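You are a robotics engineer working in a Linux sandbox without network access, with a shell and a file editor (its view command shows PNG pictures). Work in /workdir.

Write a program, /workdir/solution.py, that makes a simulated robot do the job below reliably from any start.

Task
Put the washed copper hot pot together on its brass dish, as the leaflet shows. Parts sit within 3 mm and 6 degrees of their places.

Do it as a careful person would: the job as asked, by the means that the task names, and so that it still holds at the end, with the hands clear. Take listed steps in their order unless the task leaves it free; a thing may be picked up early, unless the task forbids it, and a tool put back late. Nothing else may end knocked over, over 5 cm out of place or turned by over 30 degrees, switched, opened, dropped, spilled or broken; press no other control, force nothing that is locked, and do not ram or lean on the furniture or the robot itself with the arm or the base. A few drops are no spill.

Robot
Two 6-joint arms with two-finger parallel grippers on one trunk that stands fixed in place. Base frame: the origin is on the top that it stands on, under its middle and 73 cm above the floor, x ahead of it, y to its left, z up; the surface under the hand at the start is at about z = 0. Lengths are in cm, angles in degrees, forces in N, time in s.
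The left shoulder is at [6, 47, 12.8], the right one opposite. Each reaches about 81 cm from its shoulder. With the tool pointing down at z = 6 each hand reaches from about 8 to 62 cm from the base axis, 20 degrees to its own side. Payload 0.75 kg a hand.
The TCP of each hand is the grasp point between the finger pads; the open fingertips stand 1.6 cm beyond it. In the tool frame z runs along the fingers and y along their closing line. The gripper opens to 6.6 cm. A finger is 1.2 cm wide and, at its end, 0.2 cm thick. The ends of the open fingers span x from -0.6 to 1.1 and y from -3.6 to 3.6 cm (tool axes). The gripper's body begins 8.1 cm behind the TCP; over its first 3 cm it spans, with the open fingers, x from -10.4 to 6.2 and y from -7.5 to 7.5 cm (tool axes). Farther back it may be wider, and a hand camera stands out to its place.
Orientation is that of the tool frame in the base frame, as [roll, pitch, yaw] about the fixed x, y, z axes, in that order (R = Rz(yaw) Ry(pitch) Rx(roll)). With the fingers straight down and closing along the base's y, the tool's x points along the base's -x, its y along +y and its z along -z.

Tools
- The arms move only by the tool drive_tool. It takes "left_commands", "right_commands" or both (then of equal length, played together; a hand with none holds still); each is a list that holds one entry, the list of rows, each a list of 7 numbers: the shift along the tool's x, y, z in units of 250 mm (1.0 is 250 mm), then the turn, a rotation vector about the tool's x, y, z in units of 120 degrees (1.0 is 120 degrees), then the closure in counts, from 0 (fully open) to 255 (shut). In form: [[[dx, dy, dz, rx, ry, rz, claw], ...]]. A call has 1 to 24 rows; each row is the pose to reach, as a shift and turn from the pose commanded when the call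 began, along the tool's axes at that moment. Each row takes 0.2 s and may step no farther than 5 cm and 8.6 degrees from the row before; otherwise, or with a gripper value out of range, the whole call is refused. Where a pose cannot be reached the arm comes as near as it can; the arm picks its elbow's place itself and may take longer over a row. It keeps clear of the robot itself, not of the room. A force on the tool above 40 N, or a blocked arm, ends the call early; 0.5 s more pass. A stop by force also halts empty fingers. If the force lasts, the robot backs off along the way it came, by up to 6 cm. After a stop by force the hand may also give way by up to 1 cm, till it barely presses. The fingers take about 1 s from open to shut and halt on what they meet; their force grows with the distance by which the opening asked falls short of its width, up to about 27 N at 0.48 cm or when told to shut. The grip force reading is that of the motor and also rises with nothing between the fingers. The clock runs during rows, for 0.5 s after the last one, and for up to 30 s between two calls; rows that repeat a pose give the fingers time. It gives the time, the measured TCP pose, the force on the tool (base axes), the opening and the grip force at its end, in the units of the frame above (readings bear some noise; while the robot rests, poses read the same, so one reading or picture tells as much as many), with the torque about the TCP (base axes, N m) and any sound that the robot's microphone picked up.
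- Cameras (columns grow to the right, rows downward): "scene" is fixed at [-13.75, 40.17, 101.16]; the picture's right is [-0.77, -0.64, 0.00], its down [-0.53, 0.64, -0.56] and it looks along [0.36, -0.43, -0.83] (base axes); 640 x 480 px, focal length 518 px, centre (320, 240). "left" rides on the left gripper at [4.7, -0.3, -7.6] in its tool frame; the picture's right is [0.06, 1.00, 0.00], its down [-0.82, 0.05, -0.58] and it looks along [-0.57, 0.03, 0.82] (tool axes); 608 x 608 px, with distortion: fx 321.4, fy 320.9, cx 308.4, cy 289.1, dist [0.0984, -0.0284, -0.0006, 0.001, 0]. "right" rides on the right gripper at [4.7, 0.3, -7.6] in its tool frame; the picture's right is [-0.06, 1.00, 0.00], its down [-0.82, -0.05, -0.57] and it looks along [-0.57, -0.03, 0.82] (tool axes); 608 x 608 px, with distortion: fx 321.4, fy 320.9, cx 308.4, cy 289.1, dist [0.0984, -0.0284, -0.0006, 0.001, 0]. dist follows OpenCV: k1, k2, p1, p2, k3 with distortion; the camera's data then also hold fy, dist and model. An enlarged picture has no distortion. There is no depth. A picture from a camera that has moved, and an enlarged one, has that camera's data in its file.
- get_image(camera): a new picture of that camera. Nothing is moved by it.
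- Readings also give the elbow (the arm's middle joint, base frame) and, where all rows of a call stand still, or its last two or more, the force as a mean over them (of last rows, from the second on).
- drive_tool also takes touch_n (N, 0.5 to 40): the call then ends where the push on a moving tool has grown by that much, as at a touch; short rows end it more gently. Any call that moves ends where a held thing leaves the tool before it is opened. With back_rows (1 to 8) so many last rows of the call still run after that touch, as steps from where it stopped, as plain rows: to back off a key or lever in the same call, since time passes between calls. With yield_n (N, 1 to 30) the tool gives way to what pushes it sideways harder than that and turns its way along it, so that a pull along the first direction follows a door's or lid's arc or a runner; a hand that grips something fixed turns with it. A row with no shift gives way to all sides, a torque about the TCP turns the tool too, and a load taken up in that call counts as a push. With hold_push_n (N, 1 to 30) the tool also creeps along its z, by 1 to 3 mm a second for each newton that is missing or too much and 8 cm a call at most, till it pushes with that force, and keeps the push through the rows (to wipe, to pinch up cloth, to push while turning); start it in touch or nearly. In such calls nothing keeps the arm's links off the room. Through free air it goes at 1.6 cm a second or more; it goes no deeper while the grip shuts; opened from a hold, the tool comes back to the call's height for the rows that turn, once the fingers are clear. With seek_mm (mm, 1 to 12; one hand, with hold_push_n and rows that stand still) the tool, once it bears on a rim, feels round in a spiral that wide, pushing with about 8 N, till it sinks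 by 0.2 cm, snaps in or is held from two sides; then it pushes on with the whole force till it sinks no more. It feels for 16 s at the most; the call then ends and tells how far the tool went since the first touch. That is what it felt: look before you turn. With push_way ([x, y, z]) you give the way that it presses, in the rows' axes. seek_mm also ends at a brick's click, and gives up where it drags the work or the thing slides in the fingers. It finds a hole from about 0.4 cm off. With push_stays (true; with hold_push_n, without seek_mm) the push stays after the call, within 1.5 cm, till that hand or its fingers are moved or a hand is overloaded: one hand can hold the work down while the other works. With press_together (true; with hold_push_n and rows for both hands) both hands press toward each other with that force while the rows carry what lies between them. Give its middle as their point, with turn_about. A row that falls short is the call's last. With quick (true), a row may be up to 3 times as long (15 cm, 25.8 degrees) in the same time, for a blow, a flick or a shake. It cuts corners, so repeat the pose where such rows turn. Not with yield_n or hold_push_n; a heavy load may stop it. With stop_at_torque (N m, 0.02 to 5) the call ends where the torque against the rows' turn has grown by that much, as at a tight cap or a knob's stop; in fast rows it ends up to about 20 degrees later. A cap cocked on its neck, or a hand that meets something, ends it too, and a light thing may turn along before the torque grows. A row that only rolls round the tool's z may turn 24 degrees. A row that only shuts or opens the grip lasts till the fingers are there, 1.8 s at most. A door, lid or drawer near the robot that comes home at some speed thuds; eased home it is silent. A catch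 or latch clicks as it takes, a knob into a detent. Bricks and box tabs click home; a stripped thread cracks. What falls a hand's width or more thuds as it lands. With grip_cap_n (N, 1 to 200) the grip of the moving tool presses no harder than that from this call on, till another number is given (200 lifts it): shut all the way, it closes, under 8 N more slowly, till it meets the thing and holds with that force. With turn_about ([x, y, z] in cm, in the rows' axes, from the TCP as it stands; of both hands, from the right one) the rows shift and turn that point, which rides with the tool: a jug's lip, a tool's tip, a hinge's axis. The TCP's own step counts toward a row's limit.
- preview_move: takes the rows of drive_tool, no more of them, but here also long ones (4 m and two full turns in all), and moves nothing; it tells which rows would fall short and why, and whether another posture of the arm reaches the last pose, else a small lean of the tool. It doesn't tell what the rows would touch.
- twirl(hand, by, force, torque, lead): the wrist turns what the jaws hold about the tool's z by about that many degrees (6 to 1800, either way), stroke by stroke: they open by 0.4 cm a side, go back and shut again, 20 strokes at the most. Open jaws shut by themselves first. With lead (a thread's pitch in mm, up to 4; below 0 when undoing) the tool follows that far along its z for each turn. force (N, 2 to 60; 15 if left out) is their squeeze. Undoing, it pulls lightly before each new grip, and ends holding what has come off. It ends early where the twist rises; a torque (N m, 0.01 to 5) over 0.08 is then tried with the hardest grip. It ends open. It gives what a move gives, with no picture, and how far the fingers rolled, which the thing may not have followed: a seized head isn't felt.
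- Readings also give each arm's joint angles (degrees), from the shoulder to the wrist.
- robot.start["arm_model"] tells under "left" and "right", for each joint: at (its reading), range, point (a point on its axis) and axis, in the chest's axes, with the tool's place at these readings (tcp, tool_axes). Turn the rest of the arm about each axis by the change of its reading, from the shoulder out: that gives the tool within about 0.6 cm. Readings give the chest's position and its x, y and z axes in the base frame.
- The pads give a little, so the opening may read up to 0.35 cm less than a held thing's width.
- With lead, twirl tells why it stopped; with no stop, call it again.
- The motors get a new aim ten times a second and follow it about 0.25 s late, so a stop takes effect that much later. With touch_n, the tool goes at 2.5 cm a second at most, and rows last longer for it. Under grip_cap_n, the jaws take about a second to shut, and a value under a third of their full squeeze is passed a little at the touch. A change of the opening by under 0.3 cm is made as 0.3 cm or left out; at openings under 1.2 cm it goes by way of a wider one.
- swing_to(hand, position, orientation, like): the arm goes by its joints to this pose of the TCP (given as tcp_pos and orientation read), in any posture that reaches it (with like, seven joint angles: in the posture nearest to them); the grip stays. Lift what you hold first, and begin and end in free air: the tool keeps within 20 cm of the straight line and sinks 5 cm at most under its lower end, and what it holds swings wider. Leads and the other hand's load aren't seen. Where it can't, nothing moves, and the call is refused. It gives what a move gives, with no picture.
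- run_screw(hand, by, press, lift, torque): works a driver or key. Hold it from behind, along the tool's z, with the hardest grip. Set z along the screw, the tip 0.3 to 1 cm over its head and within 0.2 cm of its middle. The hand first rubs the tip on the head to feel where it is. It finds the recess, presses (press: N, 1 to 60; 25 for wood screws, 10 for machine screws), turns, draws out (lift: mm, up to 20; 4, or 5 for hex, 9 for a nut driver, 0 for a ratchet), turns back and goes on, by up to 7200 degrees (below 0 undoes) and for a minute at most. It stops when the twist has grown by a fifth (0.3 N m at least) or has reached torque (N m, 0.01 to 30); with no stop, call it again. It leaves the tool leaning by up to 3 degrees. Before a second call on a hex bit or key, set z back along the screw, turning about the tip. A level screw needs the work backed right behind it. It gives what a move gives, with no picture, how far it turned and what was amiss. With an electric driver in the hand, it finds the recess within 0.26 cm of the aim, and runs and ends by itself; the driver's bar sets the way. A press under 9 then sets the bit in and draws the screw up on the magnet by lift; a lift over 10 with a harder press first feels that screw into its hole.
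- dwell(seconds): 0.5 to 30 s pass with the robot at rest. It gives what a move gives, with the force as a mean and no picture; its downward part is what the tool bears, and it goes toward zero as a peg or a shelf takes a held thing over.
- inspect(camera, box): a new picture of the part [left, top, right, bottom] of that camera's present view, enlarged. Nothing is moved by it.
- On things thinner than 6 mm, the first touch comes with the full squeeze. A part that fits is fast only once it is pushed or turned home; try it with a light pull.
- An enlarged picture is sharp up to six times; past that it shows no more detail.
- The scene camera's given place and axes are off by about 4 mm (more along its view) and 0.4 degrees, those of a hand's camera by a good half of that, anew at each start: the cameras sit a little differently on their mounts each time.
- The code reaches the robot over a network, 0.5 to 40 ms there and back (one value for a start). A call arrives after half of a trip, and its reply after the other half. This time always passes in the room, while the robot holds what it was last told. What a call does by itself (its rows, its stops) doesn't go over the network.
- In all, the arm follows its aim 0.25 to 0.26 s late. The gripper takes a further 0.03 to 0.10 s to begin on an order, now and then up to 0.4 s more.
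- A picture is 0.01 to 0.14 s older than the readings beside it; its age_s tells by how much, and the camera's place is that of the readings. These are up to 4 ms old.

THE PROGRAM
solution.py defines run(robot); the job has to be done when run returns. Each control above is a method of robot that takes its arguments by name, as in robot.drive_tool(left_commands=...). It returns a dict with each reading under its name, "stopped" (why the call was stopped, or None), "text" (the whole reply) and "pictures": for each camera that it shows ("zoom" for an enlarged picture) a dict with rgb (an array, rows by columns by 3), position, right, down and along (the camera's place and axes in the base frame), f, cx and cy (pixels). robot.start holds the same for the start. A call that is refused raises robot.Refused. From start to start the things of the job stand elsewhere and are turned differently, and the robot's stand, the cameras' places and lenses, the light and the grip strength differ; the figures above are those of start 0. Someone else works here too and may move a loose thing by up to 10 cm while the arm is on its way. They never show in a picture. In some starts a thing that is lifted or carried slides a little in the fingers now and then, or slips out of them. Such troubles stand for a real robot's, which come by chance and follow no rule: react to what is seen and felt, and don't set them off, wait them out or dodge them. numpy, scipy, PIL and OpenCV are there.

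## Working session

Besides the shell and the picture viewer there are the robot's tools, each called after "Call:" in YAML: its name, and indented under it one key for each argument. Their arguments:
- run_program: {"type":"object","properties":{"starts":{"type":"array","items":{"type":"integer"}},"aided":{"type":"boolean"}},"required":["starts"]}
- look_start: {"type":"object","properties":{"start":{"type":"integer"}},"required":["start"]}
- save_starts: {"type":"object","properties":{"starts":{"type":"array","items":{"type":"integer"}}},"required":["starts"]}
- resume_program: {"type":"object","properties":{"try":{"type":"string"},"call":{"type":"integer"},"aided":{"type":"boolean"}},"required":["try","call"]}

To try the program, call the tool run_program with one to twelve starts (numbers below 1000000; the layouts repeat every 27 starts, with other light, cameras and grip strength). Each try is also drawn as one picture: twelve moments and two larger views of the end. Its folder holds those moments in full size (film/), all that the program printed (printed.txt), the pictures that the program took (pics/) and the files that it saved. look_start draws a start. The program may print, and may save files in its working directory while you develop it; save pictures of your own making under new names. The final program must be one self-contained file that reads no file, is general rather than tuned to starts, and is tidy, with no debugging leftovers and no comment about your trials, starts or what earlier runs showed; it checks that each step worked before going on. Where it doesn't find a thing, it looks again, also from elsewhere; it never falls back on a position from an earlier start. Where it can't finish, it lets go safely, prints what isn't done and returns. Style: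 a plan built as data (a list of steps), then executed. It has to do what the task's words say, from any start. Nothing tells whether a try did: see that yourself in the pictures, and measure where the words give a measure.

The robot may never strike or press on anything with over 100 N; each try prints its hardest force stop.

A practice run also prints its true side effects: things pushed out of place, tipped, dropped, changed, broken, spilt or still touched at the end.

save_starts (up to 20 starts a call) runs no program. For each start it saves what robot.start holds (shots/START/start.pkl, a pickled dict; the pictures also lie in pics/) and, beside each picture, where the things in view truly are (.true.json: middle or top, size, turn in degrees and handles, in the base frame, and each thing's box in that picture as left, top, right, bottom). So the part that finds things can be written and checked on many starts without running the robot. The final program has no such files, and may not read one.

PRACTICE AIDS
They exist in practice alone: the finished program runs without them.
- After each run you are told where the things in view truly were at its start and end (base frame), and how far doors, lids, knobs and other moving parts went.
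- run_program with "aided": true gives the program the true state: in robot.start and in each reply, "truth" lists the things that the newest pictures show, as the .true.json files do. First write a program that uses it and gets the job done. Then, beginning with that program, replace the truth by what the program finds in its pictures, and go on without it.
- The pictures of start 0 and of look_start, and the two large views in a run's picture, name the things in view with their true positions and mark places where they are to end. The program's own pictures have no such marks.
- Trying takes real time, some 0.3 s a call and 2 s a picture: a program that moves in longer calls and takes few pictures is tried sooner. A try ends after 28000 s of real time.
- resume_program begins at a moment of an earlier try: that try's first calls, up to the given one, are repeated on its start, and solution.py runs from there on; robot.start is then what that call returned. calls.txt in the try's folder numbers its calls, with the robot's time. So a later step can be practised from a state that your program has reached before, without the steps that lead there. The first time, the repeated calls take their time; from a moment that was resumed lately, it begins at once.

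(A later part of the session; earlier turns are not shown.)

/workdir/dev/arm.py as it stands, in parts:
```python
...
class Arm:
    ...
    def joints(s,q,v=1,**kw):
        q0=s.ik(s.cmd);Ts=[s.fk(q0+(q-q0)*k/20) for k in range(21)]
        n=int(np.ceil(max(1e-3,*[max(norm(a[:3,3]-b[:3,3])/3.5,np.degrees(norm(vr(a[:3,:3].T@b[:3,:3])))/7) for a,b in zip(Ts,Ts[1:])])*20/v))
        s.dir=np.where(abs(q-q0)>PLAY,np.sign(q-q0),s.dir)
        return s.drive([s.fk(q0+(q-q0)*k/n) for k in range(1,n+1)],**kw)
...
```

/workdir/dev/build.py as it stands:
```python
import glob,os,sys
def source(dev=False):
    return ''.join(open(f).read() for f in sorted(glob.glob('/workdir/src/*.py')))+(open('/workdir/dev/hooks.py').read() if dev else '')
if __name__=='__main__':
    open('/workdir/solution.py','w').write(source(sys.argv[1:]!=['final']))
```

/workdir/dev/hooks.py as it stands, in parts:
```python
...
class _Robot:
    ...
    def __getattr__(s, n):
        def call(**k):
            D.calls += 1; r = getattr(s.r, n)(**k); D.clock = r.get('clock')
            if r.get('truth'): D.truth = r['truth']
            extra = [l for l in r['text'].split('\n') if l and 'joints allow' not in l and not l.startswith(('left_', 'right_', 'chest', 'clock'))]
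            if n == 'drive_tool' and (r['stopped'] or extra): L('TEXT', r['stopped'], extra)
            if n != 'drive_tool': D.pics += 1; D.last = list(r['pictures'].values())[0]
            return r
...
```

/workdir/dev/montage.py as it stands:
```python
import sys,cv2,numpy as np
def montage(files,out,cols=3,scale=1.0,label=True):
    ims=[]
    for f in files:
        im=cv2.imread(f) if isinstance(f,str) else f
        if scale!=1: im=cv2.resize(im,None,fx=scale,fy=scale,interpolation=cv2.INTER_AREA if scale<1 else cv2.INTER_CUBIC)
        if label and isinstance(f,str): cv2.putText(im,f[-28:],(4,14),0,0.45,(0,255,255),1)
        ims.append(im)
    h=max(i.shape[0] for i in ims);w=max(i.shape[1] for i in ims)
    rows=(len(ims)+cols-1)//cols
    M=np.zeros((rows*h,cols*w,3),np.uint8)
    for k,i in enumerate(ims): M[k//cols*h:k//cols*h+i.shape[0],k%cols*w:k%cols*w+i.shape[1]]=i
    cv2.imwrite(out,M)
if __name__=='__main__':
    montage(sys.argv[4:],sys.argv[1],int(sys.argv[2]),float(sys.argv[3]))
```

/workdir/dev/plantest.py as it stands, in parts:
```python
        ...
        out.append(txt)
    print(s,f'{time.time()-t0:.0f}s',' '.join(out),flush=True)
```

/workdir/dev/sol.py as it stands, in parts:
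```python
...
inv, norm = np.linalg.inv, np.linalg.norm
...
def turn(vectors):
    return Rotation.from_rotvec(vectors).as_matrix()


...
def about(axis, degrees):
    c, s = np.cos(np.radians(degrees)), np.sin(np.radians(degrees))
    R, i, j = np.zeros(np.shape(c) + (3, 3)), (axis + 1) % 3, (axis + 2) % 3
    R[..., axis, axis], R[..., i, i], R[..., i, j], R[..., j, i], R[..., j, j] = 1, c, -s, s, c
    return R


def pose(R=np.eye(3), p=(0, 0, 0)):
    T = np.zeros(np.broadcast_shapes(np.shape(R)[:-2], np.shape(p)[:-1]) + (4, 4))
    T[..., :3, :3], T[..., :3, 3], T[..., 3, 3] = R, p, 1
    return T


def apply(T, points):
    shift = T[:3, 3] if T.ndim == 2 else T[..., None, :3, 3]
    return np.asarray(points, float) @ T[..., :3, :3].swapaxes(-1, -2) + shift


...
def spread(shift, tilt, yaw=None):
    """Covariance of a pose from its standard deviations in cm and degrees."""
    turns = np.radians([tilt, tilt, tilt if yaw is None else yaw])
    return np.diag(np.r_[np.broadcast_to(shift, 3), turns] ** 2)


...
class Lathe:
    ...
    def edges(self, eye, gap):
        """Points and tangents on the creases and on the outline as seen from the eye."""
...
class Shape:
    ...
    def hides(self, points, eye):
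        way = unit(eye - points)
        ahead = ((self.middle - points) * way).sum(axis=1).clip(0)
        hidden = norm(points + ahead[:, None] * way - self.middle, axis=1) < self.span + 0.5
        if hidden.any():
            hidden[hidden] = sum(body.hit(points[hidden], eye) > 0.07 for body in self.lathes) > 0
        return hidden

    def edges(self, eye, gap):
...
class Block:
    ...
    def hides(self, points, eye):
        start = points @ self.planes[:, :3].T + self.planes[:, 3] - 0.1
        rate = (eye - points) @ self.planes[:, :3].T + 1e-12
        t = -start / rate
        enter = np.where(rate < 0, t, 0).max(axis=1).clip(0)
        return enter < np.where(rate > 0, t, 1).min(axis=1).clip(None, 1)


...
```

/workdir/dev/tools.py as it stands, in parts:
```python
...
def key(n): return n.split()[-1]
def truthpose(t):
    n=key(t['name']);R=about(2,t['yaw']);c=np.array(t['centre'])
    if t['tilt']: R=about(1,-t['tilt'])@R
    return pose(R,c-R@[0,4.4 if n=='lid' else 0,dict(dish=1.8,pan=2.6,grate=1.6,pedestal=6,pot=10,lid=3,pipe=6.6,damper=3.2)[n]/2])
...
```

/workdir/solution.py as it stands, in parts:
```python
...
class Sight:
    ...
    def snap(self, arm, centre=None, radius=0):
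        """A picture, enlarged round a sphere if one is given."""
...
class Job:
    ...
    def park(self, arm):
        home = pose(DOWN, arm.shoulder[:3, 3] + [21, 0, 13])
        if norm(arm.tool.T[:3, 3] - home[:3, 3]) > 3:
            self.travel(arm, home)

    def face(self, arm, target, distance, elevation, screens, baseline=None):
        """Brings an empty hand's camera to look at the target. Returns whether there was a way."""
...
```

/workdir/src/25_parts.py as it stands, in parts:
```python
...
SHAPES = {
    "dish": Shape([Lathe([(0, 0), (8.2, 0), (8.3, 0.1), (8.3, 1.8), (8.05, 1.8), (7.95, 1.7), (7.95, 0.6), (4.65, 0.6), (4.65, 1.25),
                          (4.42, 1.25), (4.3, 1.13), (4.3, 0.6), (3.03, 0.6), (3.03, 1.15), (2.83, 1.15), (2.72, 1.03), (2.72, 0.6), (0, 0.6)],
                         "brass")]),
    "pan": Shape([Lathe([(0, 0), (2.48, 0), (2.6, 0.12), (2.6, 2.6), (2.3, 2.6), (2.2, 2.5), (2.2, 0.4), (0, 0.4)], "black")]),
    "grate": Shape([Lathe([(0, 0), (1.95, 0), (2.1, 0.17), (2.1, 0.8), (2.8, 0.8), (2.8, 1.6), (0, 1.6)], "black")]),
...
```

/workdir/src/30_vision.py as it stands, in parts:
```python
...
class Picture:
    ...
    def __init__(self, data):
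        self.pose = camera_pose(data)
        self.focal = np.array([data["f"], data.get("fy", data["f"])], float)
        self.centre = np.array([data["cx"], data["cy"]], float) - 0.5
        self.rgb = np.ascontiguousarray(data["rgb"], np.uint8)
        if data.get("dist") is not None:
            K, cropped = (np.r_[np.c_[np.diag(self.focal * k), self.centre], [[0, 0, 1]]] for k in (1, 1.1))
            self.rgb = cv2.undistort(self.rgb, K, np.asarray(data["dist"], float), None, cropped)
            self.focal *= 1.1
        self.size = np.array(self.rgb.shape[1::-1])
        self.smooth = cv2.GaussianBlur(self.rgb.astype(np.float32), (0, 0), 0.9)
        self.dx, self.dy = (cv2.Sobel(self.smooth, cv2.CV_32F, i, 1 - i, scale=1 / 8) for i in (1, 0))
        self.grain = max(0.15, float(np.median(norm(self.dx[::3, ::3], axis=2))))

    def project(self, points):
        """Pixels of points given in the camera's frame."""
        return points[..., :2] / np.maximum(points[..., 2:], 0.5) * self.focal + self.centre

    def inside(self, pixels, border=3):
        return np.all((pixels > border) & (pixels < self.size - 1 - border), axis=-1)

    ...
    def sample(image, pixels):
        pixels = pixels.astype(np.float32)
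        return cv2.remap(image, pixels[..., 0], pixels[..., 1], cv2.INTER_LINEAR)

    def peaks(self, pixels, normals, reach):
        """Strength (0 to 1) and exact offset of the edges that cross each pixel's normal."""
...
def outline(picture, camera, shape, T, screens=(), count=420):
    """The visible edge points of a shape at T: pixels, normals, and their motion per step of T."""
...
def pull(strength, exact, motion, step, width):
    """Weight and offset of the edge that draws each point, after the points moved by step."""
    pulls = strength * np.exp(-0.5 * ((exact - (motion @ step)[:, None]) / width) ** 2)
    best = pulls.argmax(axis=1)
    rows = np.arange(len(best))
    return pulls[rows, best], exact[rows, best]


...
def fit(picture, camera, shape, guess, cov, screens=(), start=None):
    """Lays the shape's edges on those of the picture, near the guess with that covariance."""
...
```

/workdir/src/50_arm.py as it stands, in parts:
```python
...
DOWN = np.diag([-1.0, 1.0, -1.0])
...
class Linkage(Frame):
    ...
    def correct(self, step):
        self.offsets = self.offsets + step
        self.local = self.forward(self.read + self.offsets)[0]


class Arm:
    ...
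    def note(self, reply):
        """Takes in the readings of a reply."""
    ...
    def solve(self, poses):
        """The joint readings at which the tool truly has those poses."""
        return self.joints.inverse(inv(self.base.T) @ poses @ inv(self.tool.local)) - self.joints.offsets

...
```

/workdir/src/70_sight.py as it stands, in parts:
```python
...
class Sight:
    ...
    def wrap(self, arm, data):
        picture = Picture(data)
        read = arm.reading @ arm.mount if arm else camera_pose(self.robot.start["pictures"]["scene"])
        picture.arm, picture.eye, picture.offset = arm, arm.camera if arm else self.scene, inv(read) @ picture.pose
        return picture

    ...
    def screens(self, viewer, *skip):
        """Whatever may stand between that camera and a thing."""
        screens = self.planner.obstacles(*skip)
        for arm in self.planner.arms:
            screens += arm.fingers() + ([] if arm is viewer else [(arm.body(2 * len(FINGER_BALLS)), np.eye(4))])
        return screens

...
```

View /workdir/dev/m1.png

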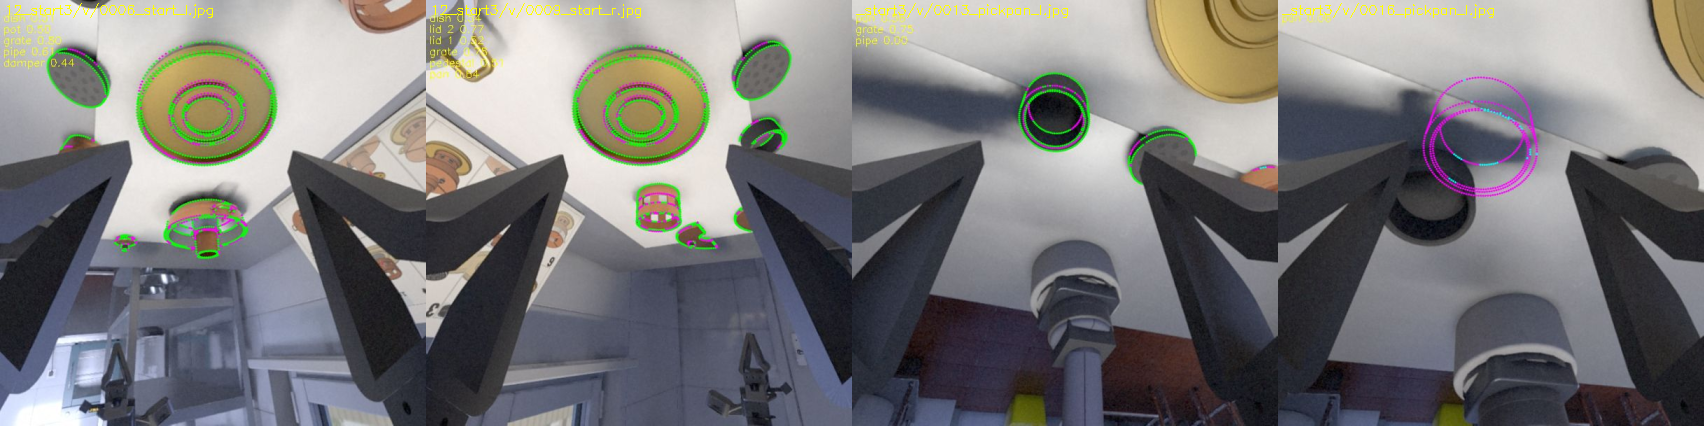

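```bash
cd /workdir; export OMP_NUM_THREADS=1
python3 dev/build.py final; cat >> solution.py <<'E'

import pickle
def run(robot):
    out=[]
    class R:
        start=robot.start;Refused=robot.Refused;drive_tool=staticmethod(robot.drive_tool)
        def inspect(s,**k): r=robot.inspect(**k);out.append((k,r));return r
        def get_image(s,**k): r=robot.get_image(**k);out.append((k,r));return r
    job=Job(R())
    for a in job.arms: job.park(a)
    for y in(-52,-19,14,44): job.sight.snap(None,np.array([29,y,2.]),32)
    for a in job.arms:
        for x,y in((28,8),(30,36),(14,58))[:2+(a.side=='right')]:
            if job.face(a,np.array([x,y*np.sign(a.shoulder[1,3]),1.]),42,60,[]): job.sight.snap(a)
        job.park(a)
    pickle.dump((robot.start,out),open('survey.pkl','wb'))
E
```

```text
(no output)
```

Call:
run_program:
  starts: [100,101,102,103,104,105,106,107,108,109,110,111]
  aided: true

```text
start 100: the program ran to its end; ended at 33 s after 19 calls; force stops 0; side effects: none; picture: runs/013_start100/film.png
truly, at the start (base frame, cm): brass dish middle [29.1, 12.4, 1.7], turned 2.0 degrees; ash pan middle [22.8, -4.8, 2.1], turned -99.0 degrees; charcoal grate middle [20.6, -18.7, 1.6], turned -30.0 degrees; copper pedestal middle [47.5, 15.7, 3.8], turned 78.0 degrees; copper pot middle [40.7, -35.3, 5.8], turned -88.0 degrees; half lid middle [46.3, 30.6, 2.3], turned -38.0 degrees; half lid middle [18.3, 33.0, 2.3], turned -24.0 degrees; chimney pipe middle [27.0, -30.0, 4.1], turned -69.0 degrees; damper middle [25.9, -43.4, 2.4], turned 56.0 degrees; white prep board middle [35.5, -1.3, 0.4], turned -90.0 degrees; hot pot leaflet middle [66.9, -2.6, 13.3], turned -89.0 degrees
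truly, at the end (base frame, cm): brass dish middle [29.1, 12.4, 1.7], turned 2.0 degrees; ash pan middle [22.8, -4.8, 2.1], turned -99.0 degrees; charcoal grate middle [20.6, -18.7, 1.6], turned -30.0 degrees; copper pedestal middle [47.5, 15.7, 3.8], turned 78.0 degrees; copper pot middle [40.7, -35.3, 5.8], turned -88.0 degrees; half lid middle [46.3, 30.6, 2.3], turned -38.0 degrees; half lid middle [18.3, 33.0, 2.3], turned -24.0 degrees; chimney pipe middle [27.0, -30.0, 4.1], turned -69.0 degrees; damper middle [25.9, -43.4, 2.4], turned 56.0 degrees

start 101: the program ran to its end; ended at 39 s after 21 calls; force stops 0; side effects: none; picture: runs/013_start101/film.png
truly, at the start (base frame, cm): brass dish middle [42.6, -7.3, 1.7], turned -161.0 degrees; ash pan middle [19.7, 5.0, 2.1], turned 153.0 degrees; charcoal grate middle [26.5, -37.6, 1.6], turned 28.0 degrees; copper pedestal middle [47.5, 12.5, 3.8], turned 6.0 degrees; copper pot middle [42.5, -33.1, 5.8], turned -80.0 degrees; half lid middle [44.6, 29.0, 2.3], turned 105.0 degrees; half lid middle [17.2, 27.1, 2.1], turned 80.0 degrees; chimney pipe middle [15.3, -15.3, 3.3], turned 4.0 degrees; damper middle [4.4, -14.7, 1.6], turned 124.0 degrees; white prep board middle [36.3, -2.1, 0.4], turned -90.0 degrees
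truly, at the end (base frame, cm): brass dish middle [42.6, -7.3, 1.7], turned -161.0 degrees; ash pan middle [19.7, 5.0, 2.1], turned 153.0 degrees; charcoal grate middle [26.5, -37.6, 1.6], turned 28.0 degrees; copper pedestal middle [47.5, 12.5, 3.8], turned 6.0 degrees; copper pot middle [42.5, -33.1, 5.8], turned -80.0 degrees; half lid middle [44.6, 29.0, 2.3], turned 105.0 degrees; half lid middle [17.2, 27.1, 2.1], turned 80.0 degrees; chimney pipe middle [15.3, -15.3, 3.3], turned 4.0 degrees; damper middle [4.4, -14.7, 1.6], turned 124.0 degrees

start 102: the program ran to its end; ended at 32 s after 19 calls; force stops 0; side effects: none; picture: runs/013_start102/film.png
truly, at the start (base frame, cm): brass dish middle [30.2, -10.6, 1.7], turned 170.0 degrees; ash pan middle [20.0, 10.1, 2.1], turned -89.0 degrees; charcoal grate middle [8.8, -26.4, 0.8], turned 57.0 degrees; copper pedestal middle [47.7, -3.5, 3.8], turned -17.0 degrees; copper pot middle [42.3, -42.2, 5.8], turned -76.0 degrees; half lid middle [43.2, 13.4, 2.3], turned -155.0 degrees; half lid middle [19.1, 25.0, 2.3], turned 172.0 degrees; chimney pipe middle [24.8, -54.7, 4.1], turned -76.0 degrees; damper middle [16.9, -37.3, 2.1], turned 90.0 degrees; white prep board middle [35.3, -12.0, 0.4], turned -89.0 degrees; hot pot leaflet middle [65.6, -8.9, 13.3], turned -89.0 degrees
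truly, at the end (base frame, cm): brass dish middle [30.2, -10.6, 1.7], turned 170.0 degrees; ash pan middle [20.0, 10.1, 2.1], turned -89.0 degrees; charcoal grate middle [8.8, -26.4, 0.8], turned 57.0 degrees; copper pedestal middle [47.7, -3.5, 3.8], turned -17.0 degrees; copper pot middle [42.3, -42.2, 5.8], turned -76.0 degrees; half lid middle [43.2, 13.4, 2.3], turned -155.0 degrees; half lid middle [19.1, 25.0, 2.3], turned 172.0 degrees; chimney pipe middle [24.8, -54.7, 4.1], turned -76.0 degrees; damper middle [16.9, -37.3, 2.1], turned 90.0 degrees; white prep board middle [35.3, -12.0, 0.4], turned -89.0 degrees

start 103: the program ran to its end; ended at 32 s after 18 calls; force stops 0; side effects: none; picture: runs/013_start103/film.png
truly, at the start (base frame, cm): brass dish middle [39.2, -5.0, 1.7], turned 11.0 degrees; ash pan middle [21.9, -11.5, 2.1], turned -107.0 degrees; charcoal grate middle [19.4, 9.3, 1.6], turned 97.0 degrees; copper pedestal middle [34.2, 11.9, 3.8], turned 112.0 degrees; copper pot middle [41.6, -24.8, 5.8], turned 1.0 degrees; half lid middle [47.1, 31.3, 2.3], turned -21.0 degrees; half lid middle [17.7, 32.2, 2.3], turned -135.0 degrees; chimney pipe middle [21.4, -44.4, 4.1], turned 84.0 degrees; damper middle [13.3, -29.2, 1.6], turned -112.0 degrees; white prep board middle [35.5, -1.9, 0.4], turned -89.0 degrees; hot pot leaflet middle [65.8, -2.0, 13.3], turned -88.0 degrees
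truly, at the end (base frame, cm): brass dish middle [39.2, -5.0, 1.7], turned 11.0 degrees; ash pan middle [21.9, -11.5, 2.1], turned -107.0 degrees; charcoal grate middle [19.4, 9.3, 1.6], turned 97.0 degrees; copper pedestal middle [34.2, 11.9, 3.8], turned 112.0 degrees; copper pot middle [41.6, -24.8, 5.8], turned 1.0 degrees; half lid middle [47.1, 31.3, 2.3], turned -21.0 degrees; half lid middle [17.7, 32.2, 2.3], turned -135.0 degrees; chimney pipe middle [21.4, -44.4, 4.1], turned 84.0 degrees

start 104: the program ran to its end; ended at 32 s after 18 calls; force stops 0; side effects: none; picture: runs/013_start104/film.png
truly, at the start (base frame, cm): brass dish middle [44.8, 3.6, 1.7], turned -88.0 degrees; ash pan middle [19.2, 29.9, 2.1], turned -62.0 degrees; charcoal grate middle [24.9, 13.4, 1.6], turned 145.0 degrees; copper pedestal middle [30.2, 0.8, 3.8], turned -170.0 degrees; copper pot middle [41.0, -23.5, 5.8], turned 95.0 degrees; half lid middle [48.7, 47.2, 2.3], turned -53.0 degrees; half lid middle [26.1, 45.5, 2.3], turned -1.0 degrees; chimney pipe middle [12.8, -24.3, 3.3], turned 100.0 degrees; damper middle [19.4, -34.6, 2.4], turned -134.0 degrees; white prep board middle [36.0, 6.2, 0.4], turned -90.0 degrees; hot pot leaflet middle [66.3, 9.3, 13.3], turned -90.0 degrees
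truly, at the end (base frame, cm): brass dish middle [44.8, 3.6, 1.7], turned -88.0 degrees; ash pan middle [19.2, 29.9, 2.1], turned -62.0 degrees; charcoal grate middle [24.9, 13.4, 1.6], turned 145.0 degrees; copper pedestal middle [30.2, 0.8, 3.8], turned -170.0 degrees; copper pot middle [41.0, -23.5, 5.8], turned 95.0 degrees; half lid middle [48.7, 47.2, 2.3], turned -53.0 degrees; half lid middle [26.1, 45.5, 2.3], turned -1.0 degrees; chimney pipe middle [12.8, -24.3, 3.3], turned 100.0 degrees; damper middle [19.4, -34.6, 2.4], turned -134.0 degrees

start 105: the program ran to its end; ended at 32 s after 19 calls; force stops 0; side effects: none; picture: runs/013_start105/film.png
truly, at the start (base frame, cm): brass dish middle [40.0, -7.2, 1.7], turned 100.0 degrees; ash pan middle [9.3, 2.3, 1.3], turned 17.0 degrees; charcoal grate middle [25.2, -39.9, 1.6], turned 105.0 degrees; copper pedestal middle [30.8, 9.8, 3.8], turned 9.0 degrees; copper pot middle [42.9, -31.1, 5.8], turned 84.0 degrees; half lid middle [41.3, 35.2, 2.3], turned 40.0 degrees; half lid middle [18.2, 26.5, 2.3], turned 32.0 degrees; chimney pipe middle [19.6, -46.0, 4.1], turned -114.0 degrees; damper middle [17.9, -10.9, 2.4], turned -102.0 degrees; white prep board middle [33.8, -5.5, 0.4], turned -89.0 degrees; hot pot leaflet middle [65.6, -5.0, 13.3], turned -93.0 degrees
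truly, at the end (base frame, cm): brass dish middle [40.0, -7.2, 1.7], turned 100.0 degrees; ash pan middle [9.3, 2.3, 1.3], turned 17.0 degrees; charcoal grate middle [25.2, -39.9, 1.6], turned 105.0 degrees; copper pedestal middle [30.8, 9.8, 3.8], turned 9.0 degrees; copper pot middle [42.9, -31.1, 5.8], turned 84.0 degrees; half lid middle [41.3, 35.2, 2.3], turned 40.0 degrees; half lid middle [18.2, 26.5, 2.3], turned 32.0 degrees; chimney pipe middle [19.6, -46.0, 4.1], turned -114.0 degrees; damper middle [17.9, -10.9, 2.4], turned -102.0 degrees

start 106: the program ran to its end; ended at 38 s after 21 calls; force stops 0; side effects: none; picture: runs/013_start106/film.png
truly, at the start (base frame, cm): brass dish middle [32.1, -12.5, 1.7], turned 176.0 degrees; ash pan middle [17.1, -2.8, 1.9], turned 109.0 degrees; charcoal grate middle [8.3, -11.1, 0.8], turned -20.0 degrees; copper pedestal middle [47.8, 0.3, 3.8], turned -160.0 degrees; copper pot middle [40.6, -40.8, 5.8], turned 71.0 degrees; half lid middle [45.2, 30.5, 2.3], turned 44.0 degrees; half lid middle [19.9, 24.5, 2.3], turned 11.0 degrees; chimney pipe middle [19.0, -56.8, 3.8], turned -93.0 degrees; damper middle [16.4, -32.7, 2.0], turned 47.0 degrees
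truly, at the end (base frame, cm): brass dish middle [32.1, -12.5, 1.7], turned 176.0 degrees; ash pan middle [17.1, -2.8, 1.9], turned 109.0 degrees; charcoal grate middle [8.3, -11.1, 0.8], turned -20.0 degrees; copper pedestal middle [47.8, 0.3, 3.8], turned -160.0 degrees; copper pot middle [40.6, -40.8, 5.8], turned 71.0 degrees; half lid middle [45.2, 30.5, 2.3], turned 44.0 degrees; half lid middle [19.9, 24.5, 2.3], turned 11.0 degrees; chimney pipe middle [19.0, -56.8, 3.8], turned -93.0 degrees; damper middle [16.4, -32.7, 2.0], turned 47.0 degrees

start 107: the program ran to its end; ended at 43 s after 22 calls; force stops 0; side effects: none; picture: runs/013_start107/film.png
truly, at the start (base frame, cm): brass dish middle [37.7, -9.7, 1.7], turned 56.0 degrees; ash pan middle [8.1, -12.8, 1.3], turned 115.0 degrees; charcoal grate middle [17.1, -10.2, 1.4], turned -54.0 degrees; copper pedestal middle [35.6, 8.3, 3.8], turned -1.0 degrees; copper pot middle [40.0, -36.5, 5.8], turned -90.0 degrees; half lid middle [51.0, 22.4, 2.3], turned -65.0 degrees; half lid middle [27.8, 27.1, 2.3], turned -136.0 degrees; chimney pipe middle [25.5, -37.2, 4.1], turned 5.0 degrees; damper middle [24.4, -27.9, 2.4], turned -134.0 degrees; white prep board middle [35.5, -11.0, 0.4], turned -90.0 degrees; hot pot leaflet middle [66.4, -9.7, 13.3], turned -89.0 degrees
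truly, at the end (base frame, cm): brass dish middle [37.7, -9.7, 1.7], turned 56.0 degrees; ash pan middle [8.1, -12.8, 1.3], turned 115.0 degrees; charcoal grate middle [17.1, -10.2, 1.4], turned -54.0 degrees; copper pedestal middle [35.6, 8.3, 3.8], turned -1.0 degrees; copper pot middle [40.0, -36.5, 5.8], turned -90.0 degrees; half lid middle [51.0, 22.4, 2.3], turned -65.0 degrees; half lid middle [27.8, 27.1, 2.3], turned -136.0 degrees; chimney pipe middle [25.5, -37.2, 4.1], turned 5.0 degrees; damper middle [24.4, -27.9, 2.4], turned -134.0 degrees; white prep board middle [35.5, -11.0, 0.4], turned -90.0 degrees

start 108: the program ran to its end; ended at 29 s after 18 calls; force stops 0; side effects: none; picture: runs/013_start108/film.png
truly, at the start (base frame, cm): brass dish middle [43.1, -15.2, 1.7], turned -90.0 degrees; ash pan middle [19.3, -2.8, 2.1], turned -56.0 degrees; charcoal grate middle [23.2, -29.6, 1.6], turned -54.0 degrees; copper pedestal middle [39.0, 0.8, 3.8], turned -48.0 degrees; copper pot middle [36.6, -50.9, 5.8], turned 1.0 degrees; half lid middle [49.8, 22.4, 2.3], turned 83.0 degrees; half lid middle [19.3, 22.4, 2.3], turned -163.0 degrees; chimney pipe middle [25.6, -18.6, 4.1], turned 153.0 degrees; damper middle [15.8, -62.5, 1.6], turned 100.0 degrees; white prep board middle [35.5, -14.1, 0.4], turned -89.0 degrees
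truly, at the end (base frame, cm): brass dish middle [43.1, -15.2, 1.7], turned -90.0 degrees; ash pan middle [19.3, -2.8, 2.1], turned -56.0 degrees; charcoal grate middle [23.2, -29.6, 1.6], turned -54.0 degrees; copper pedestal middle [39.0, 0.8, 3.8], turned -48.0 degrees; copper pot middle [36.6, -50.9, 5.8], turned 1.0 degrees; half lid middle [49.8, 22.4, 2.3], turned 83.0 degrees; half lid middle [19.3, 22.4, 2.3], turned -163.0 degrees; chimney pipe middle [25.6, -18.6, 4.1], turned 153.0 degrees; damper middle [15.8, -62.5, 1.6], turned 100.0 degrees; white prep board middle [35.5, -14.1, 0.4], turned -89.0 degrees

start 109: the program ran to its end; ended at 32 s after 18 calls; force stops 0; side effects: none; picture: runs/013_start109/film.png
truly, at the start (base frame, cm): brass dish middle [34.9, -0.7, 1.7], turned -91.0 degrees; ash pan middle [21.3, -2.6, 2.1], turned 113.0 degrees; charcoal grate middle [19.4, -12.0, 1.6], turned -179.0 degrees; copper pedestal middle [49.4, 5.8, 3.8], turned -97.0 degrees; copper pot middle [41.1, -24.2, 5.8], turned 76.0 degrees; half lid middle [45.3, 41.4, 2.3], turned 58.0 degrees; half lid middle [20.8, 38.6, 2.3], turned 101.0 degrees; chimney pipe middle [23.7, -36.1, 4.1], turned 112.0 degrees; damper middle [7.7, -27.4, 1.6], turned 122.0 degrees; white prep board middle [34.9, -0.7, 0.4], turned -91.0 degrees; hot pot leaflet middle [66.0, 0.4, 13.3], turned -92.0 degrees
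truly, at the end (base frame, cm): brass dish middle [34.9, -0.7, 1.7], turned -91.0 degrees; ash pan middle [21.3, -2.6, 2.1], turned 113.0 degrees; charcoal grate middle [19.4, -12.0, 1.6], turned -179.0 degrees; copper pedestal middle [49.4, 5.8, 3.8], turned -97.0 degrees; copper pot middle [41.1, -24.2, 5.8], turned 76.0 degrees; half lid middle [45.3, 41.4, 2.3], turned 58.0 degrees; half lid middle [20.8, 38.6, 2.3], turned 101.0 degrees; chimney pipe middle [23.7, -36.1, 4.1], turned 112.0 degrees; damper middle [7.7, -27.4, 1.6], turned 122.0 degrees

start 110: the program ran to its end; ended at 32 s after 18 calls; force stops 0; side effects: none; picture: runs/013_start110/film.png
truly, at the start (base frame, cm): brass dish middle [43.8, -1.5, 1.7], turned 78.0 degrees; ash pan middle [18.0, 25.6, 2.1], turned 125.0 degrees; charcoal grate middle [24.8, 2.5, 1.6], turned 138.0 degrees; copper pedestal middle [42.8, 18.7, 3.8], turned -107.0 degrees; copper pot middle [42.0, -30.4, 5.8], turned 77.0 degrees; half lid middle [42.0, 35.2, 2.3], turned 40.0 degrees; half lid middle [27.2, 34.2, 2.3], turned -89.0 degrees; chimney pipe middle [19.2, -9.3, 4.1], turned -24.0 degrees; damper middle [16.8, -19.4, 2.1], turned 133.0 degrees; white prep board middle [35.1, -0.1, 0.4], turned -89.0 degrees; hot pot leaflet middle [67.0, -8.0, 13.3], turned -92.0 degrees
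truly, at the end (base frame, cm): brass dish middle [43.8, -1.5, 1.7], turned 78.0 degrees; ash pan middle [18.0, 25.6, 2.1], turned 125.0 degrees; charcoal grate middle [24.8, 2.5, 1.6], turned 138.0 degrees; copper pedestal middle [42.8, 18.7, 3.8], turned -107.0 degrees; copper pot middle [42.0, -30.4, 5.8], turned 77.0 degrees; half lid middle [42.0, 35.2, 2.3], turned 40.0 degrees; half lid middle [27.2, 34.2, 2.3], turned -89.0 degrees; chimney pipe middle [19.2, -9.3, 4.1], turned -24.0 degrees; damper middle [16.8, -19.4, 2.1], turned 133.0 degrees

start 111: the program ran to its end; ended at 33 s after 19 calls; force stops 0; side effects: none; picture: runs/013_start111/film.png
truly, at the start (base frame, cm): brass dish middle [30.9, -1.8, 1.7], turned 0.0 degrees; ash pan middle [17.2, 8.5, 1.9], turned 18.0 degrees; charcoal grate middle [16.7, -1.9, 1.3], turned -104.0 degrees; copper pedestal middle [36.7, 17.9, 3.8], turned -57.0 degrees; copper pot middle [40.2, -26.2, 5.8], turned -90.0 degrees; half lid middle [36.6, 42.3, 2.3], turned -87.0 degrees; half lid middle [19.7, 33.3, 2.3], turned -122.0 degrees; chimney pipe middle [16.5, -13.9, 3.8], turned -125.0 degrees; damper middle [26.2, -45.5, 2.4], turned -42.0 degrees; white prep board middle [35.6, -0.7, 0.4], turned -90.0 degrees; hot pot leaflet middle [65.7, -1.2, 13.3], turned -92.0 degrees
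truly, at the end (base frame, cm): brass dish middle [30.9, -1.8, 1.7], turned 0.0 degrees; ash pan middle [17.2, 8.5, 1.9], turned 18.0 degrees; charcoal grate middle [16.7, -1.9, 1.3], turned -104.0 degrees; copper pedestal middle [36.7, 17.9, 3.8], turned -57.0 degrees; copper pot middle [40.2, -26.2, 5.8], turned -90.0 degrees; half lid middle [36.6, 42.3, 2.3], turned -87.0 degrees; half lid middle [19.7, 33.3, 2.3], turned -122.0 degrees; chimney pipe middle [16.5, -13.9, 3.8], turned -125.0 degrees; damper middle [26.2, -45.5, 2.4], turned -42.0 degrees
```

```bash
cd /workdir; export OMP_NUM_THREADS=1
cat > src/35_search.py <<'E'


def edge_maps(picture, level):
    """For eight directions, how well each pixel of the shrunken picture lies on an edge across it."""
    if level not in picture.maps:
        scale = 2 ** (-level / 2)
        small = cv2.resize(picture.rgb.astype(np.float32), None, fx=scale, fy=scale, interpolation=cv2.INTER_AREA)
        small = cv2.GaussianBlur(small, (0, 0), 0.7)
        dx, dy = (cv2.Sobel(small, cv2.CV_32F, i, 1 - i, scale=1 / 8) for i in (1, 0))
        floor = 2 * picture.grain * scale + 0.02 * small.mean(axis=2)
        maps = []
        for c, s, _ in about(2, np.arange(8) * 22.5)[..., 0].astype(np.float32):
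            across, lengthwise = norm(dx * c + dy * s, axis=2), norm(dx * s - dy * c, axis=2)
            beside = [cv2.warpAffine(across, np.float32([[1, 0, k * c], [0, 1, k * s]]), across.shape[::-1]) for k in (-1, 1)]
            clear = np.maximum(across - 1.5 * lengthwise - 0.5 * floor, 0) * (across >= np.maximum(*beside))
            lines = (3.2 * cv2.GaussianBlur(clear / (clear + floor), (0, 0), 1.1)).clip(0, 1)
            maps.append(np.pad(lines - 0.6 * cv2.GaussianBlur(lines, (0, 0), 4), 60))
        picture.maps[level] = maps
    return picture.maps[level]


def scan(picture, camera, shape, rests, floor, allowed):
    """Slides the shape's edges over the picture, in each resting turn. Returns (score, pose) of the likely places."""
    eye, found = camera[:3, 3], []

    def resting(pixel, R):
        ray = camera[:3, :3] @ np.r_[(pixel - picture.centre) / picture.focal, 1]
        height = floor - ((shape.skin - shape.middle) @ R[2]).min()
        depth = (height - eye[2]) / min(ray[2], -1e-3)
        return pose(R, eye + depth * ray - R @ shape.middle), depth

    cells = np.ceil(picture.size / picture.focal / 0.26).astype(int)
    size = picture.size / cells
    for cell in product(*map(range, cells)):
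        middle = (np.array(cell) + 0.5) * size
        T, depth = resting(middle, np.eye(3))
        zoom = picture.focal[0] / max(depth, 1e-3)
        if depth < 8 or zoom * shape.radius < 7 or not allowed(T[:3, 3], 0.3 * depth):
            continue
        level = max(0, int(round(2 * np.log2(zoom * shape.radius ** 0.75 / 11))))
        scale, maps = 2 ** (-level / 2), edge_maps(picture, level)
        low = np.floor((middle - size / 2) * scale).astype(int)
        width, height = np.minimum(np.ceil(size * scale).astype(int) + 1, np.array(maps[0].shape[::-1]) - 120 - low)
        for R in rests:
            view = inv(camera) @ resting(middle, R)[0]
            points, tangents = shape.edges(inv(view)[:3, 3], 3.5 / (zoom * scale))
            pixels = picture.project(apply(view, points))
            way = picture.project(apply(view, points + 0.01 * tangents)) - pixels
            bins = np.rint(np.degrees(np.arctan2(way[:, 0], -way[:, 1])) / 22.5).astype(int) % 8
            corners = np.rint((pixels - middle) * scale).astype(int).clip(-60, 60) + low + 60
            score = sum(maps[k][v:v + height, u:u + width] for k, (u, v) in zip(bins, corners)) / len(bins)
            rows, columns = np.nonzero((score >= cv2.dilate(score, np.ones((11, 11)))) & (score > 0.13))
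            for i in np.argsort(-score[rows, columns])[:5]:
                T = resting((low + [columns[i], rows[i]] + 0.5) / scale - 0.5, R)[0]
                if allowed(apply(T, shape.middle), 0):
                    found.append((float(score[rows[i], columns[i]]), T))
    return sorted(found, key=lambda item: -item[0])


def appearance(picture, camera, shape, T, screens):
    """The colours inside the shape's outline and round it, and the share of the outline that is an edge."""
    pixels, normals, _ = outline(picture, camera, shape, T)
    if len(pixels) < 12:
        return np.zeros((0, 3)), np.zeros((0, 3)), 0.0, 0.0
    view = inv(camera) @ T
    eye, depth = inv(view)[:3, 3], apply(view, shape.middle)[2]

    def on_shape(where):
        rays = np.c_[(where - picture.centre) / picture.focal, np.ones(len(where))]
        return shape.hides(apply(inv(view), rays * (depth + 2 * shape.span)), eye)

    def clear(where):
        points = apply(camera, np.c_[(where - picture.centre) / picture.focal, np.ones(len(where))] * depth)
        return picture.inside(where) & ~sum((screen.hides(apply(inv(S), points), apply(inv(S), camera[:3, 3]))
                                             for screen, S in screens), np.zeros(len(where), bool))

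    corners = picture.project(apply(view, shape.skin))
    low, high = corners.min(axis=0), corners.max(axis=0)
    grid = low + (high - low) * np.array(list(product(np.linspace(-0.2, 1.2, 22), repeat=2)))
    within, seen = on_shape(grid), clear(grid)
    colours = picture.sample(picture.smooth, grid[None])[0] + 3
    rim = (on_shape(pixels + 1.5 * normals) != on_shape(pixels - 1.5 * normals)) & clear(pixels)
    edge = 0.0
    if rim.sum() > 8:
        strength, exact = picture.peaks(pixels[rim], normals[rim], 4)
        edge = pull(strength, exact, np.zeros((rim.sum(), 6)), np.zeros(6), 1.3)[0].mean()
    return colours[within & seen], colours[~within & seen], edge, (within & seen).sum() / max(within.sum(), 1)
E
python3 - <<'E'
s=open('src/30_vision.py').read()
s=s.replace("        self.grain = max(","        self.maps = {}\n        self.grain = max(")
open('src/30_vision.py','w').write(s)
E
cat > dev/det1.py <<'E'
from tools import *
class Rb: pass
def load(s):
    st,out=pickle.load(open(glob.glob(f'runs/*_start{s}/survey.pkl')[0],'rb'));tr=list(st['truth'])
    for k,r in out: tr+=r.get('truth',[])
    U=[]
    for t in tr:
        if key(t['name']) in SHAPES and not any(u['name']==t['name'] and norm(np.subtract(u['centre'],t['centre']))<1 for u in U): U.append(t)
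    rb=Rb();rb.start=st;return rb,out,U
def rests(n):
    if n=='lid': return about(2,np.arange(0,360,24))
    if n=='pot': return about(2,np.arange(0,180,20))
    if n in('dish','pedestal'): return [np.eye(3)]
    return about(1,np.array([0,-14,-28][:2+(n=='damper')]))
if __name__=='__main__':
  rows=[]
  for s in map(int,sys.argv[1].split(',')):
    rb,out,U=load(s);job=Job(rb);t0=time.time()
    for k,r in out:
        if 'left_tcp_pos' in r:
            for a in job.arms: a.note(r)
        arm={'left':job.arms[0],'right':job.arms[1],'scene':None}[k['camera']]
        if arm is None:
            for a in job.arms: a.joints.read=a.solve(pose(DOWN,a.shoulder[:3,3]+[21,0,13]));a.joints.correct(0)
        else: a=arm;a.joints.read=a.solve(inv(a.mount).T@np.eye(4)) if 0 else a.joints.read
        if arm: continue
        pic=job.sight.wrap(arm,list(r['pictures'].values())[0]);cam=pic.eye.T@pic.offset;scr=job.sight.screens(arm)
        for n,sh in SHAPES.items():
            c=scan(pic,cam,sh,rests(n),.6,lambda p,m:-m<p[0]<58+m and abs(p[1])<75+m);keep=[]
            for sc,T in c:
                if all(norm(apply(T,sh.middle)-apply(T2,sh.middle))>1.5 for _,T2 in keep): keep.append((sc,T))
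            for rank,(sc,T) in enumerate(keep[:6]):
                f=fit(pic,cam,sh,T,spread((.4,.4,.3),5 if sh.radius<3 else 2,12),scr);ins,outs,edge,share=appearance(pic,cam,sh,f.T,scr)
                if len(ins)<5 or len(outs)<5: continue
                near=[(norm((apply(f.T,sh.middle)-apply(truthpose(t),SHAPES[key(t['name'])].middle))[:2]),key(t['name'])) for t in U];d,m=min(near)
                lum=pic.smooth[::4,::4].reshape(-1,3)+3;white=lum[lum.sum(1)>np.percentile(lum.sum(1),70)].mean(0)
                rows.append(dict(s=s,n=n,rank=rank,sc=sc,sup=f.support,edge=edge,share=share,true=m==n and d<3,near=m if d<5 else '-',ins=ins,outs=outs,white=white,zoom=pic.focal[0]/norm(f.T[:3,3]-cam[:3,3]),p=f.T[:3,3]))
    print(s,f'{time.time()-t0:.0f}s',pic.size,'missing',[key(t['name']) for t in U if not any(r['s']==s and r['true'] and r['n']==key(t['name']) and norm(r['p'][:2]-truthpose(t)[:2,3])<4 for r in rows)],flush=True)
  pickle.dump(rows,open(f'dev/det_{sys.argv[2]}.pkl','wb'))
E
python3 -c "
import pickle;st,out=pickle.load(open('runs/013_start100/survey.pkl','rb'));print([(k,list(r.keys())) for k,r in out][3:5])"
timeout 550 python3 dev/det1.py 100,101,102,103,104,105,106,107,108,109,110,111 a
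```

```text
[({'camera': 'scene', 'box': [165.69287920300002, 131.72443105245532, 328.191886681866, 294.2234385313213]}, ['stopped', 'text', '2.95 times; it has an f, cx and cy of its own', 'truth', 'pictures']), ({'camera': 'left'}, ['stopped', 'text', 'taken', 'truth', 'pictures'])]
100 8s [640 480] missing ['grate', 'lid']
101 10s [640 480] missing ['grate']
102 9s [640 480] missing ['lid', 'lid']
103 8s [640 480] missing ['pot', 'damper']
104 9s [640 480] missing []
105 11s [640 480] missing ['pot']
106 9s [640 480] missing []
107 9s [640 480] missing ['lid', 'lid']
108 10s [640 480] missing []
109 8s [640 480] missing []
110 11s [640 480] missing []
111 11s [640 480] missing ['lid', 'lid']
```

```bash
cd /workdir && ls && ls src dev && wc -l src/*.py dev/*.py && ls runs | tail -30
```

```text
dev
pics
runs
shots
solution.py
src
start0
dev:
__pycache__
arm.py
armerr.pkl
armerr.py
build.py
cal.pkl
cal2.py
calib.py
det1.py
det_a.pkl
fing.py
fing2.py
fing3.py
hooks.py
kin.py
leaf.png
m1.png
m2.png
m3.png
montage.py
plantest.py
res.pkl
sol.py
t1.py
t2.py
t3.py
tools.py
truth.pkl

src:
10_geometry.py
20_shapes.py
25_parts.py
30_vision.py
35_search.py
40_belief.py
50_arm.py
60_world.py
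70_sight.py
80_job.py
    91 src/10_geometry.py
   141 src/20_shapes.py
    79 src/25_parts.py
   137 src/30_vision.py
    87 src/35_search.py
    67 src/40_belief.py
   197 src/50_arm.py
   224 src/60_world.py
    69 src/70_sight.py
   183 src/80_job.py
    77 dev/arm.py
    28 dev/armerr.py
     5 dev/build.py
    32 dev/cal2.py
   102 dev/calib.py
    39 dev/det1.py
    12 dev/fing.py
    21 dev/fing2.py
    30 dev/fing3.py
    98 dev/hooks.py
    32 dev/kin.py
    15 dev/montage.py
    44 dev/plantest.py
  1275 dev/sol.py
     9 dev/t1.py
    27 dev/t2.py
    14 dev/t3.py
    23 dev/tools.py
  3158 total
003_start0
004_start0
005_start0
005_start10
005_start12
005_start2
005_start20
005_start6
006_start0
007_start0
008_start0
009_start0
010_start1
010_start10
010_start3
010_start5
011_start3
012_start3
013_start100
013_start101
013_start102
013_start103
013_start104
013_start105
013_start106
013_start107
013_start108
013_start109
013_start110
013_start111
```

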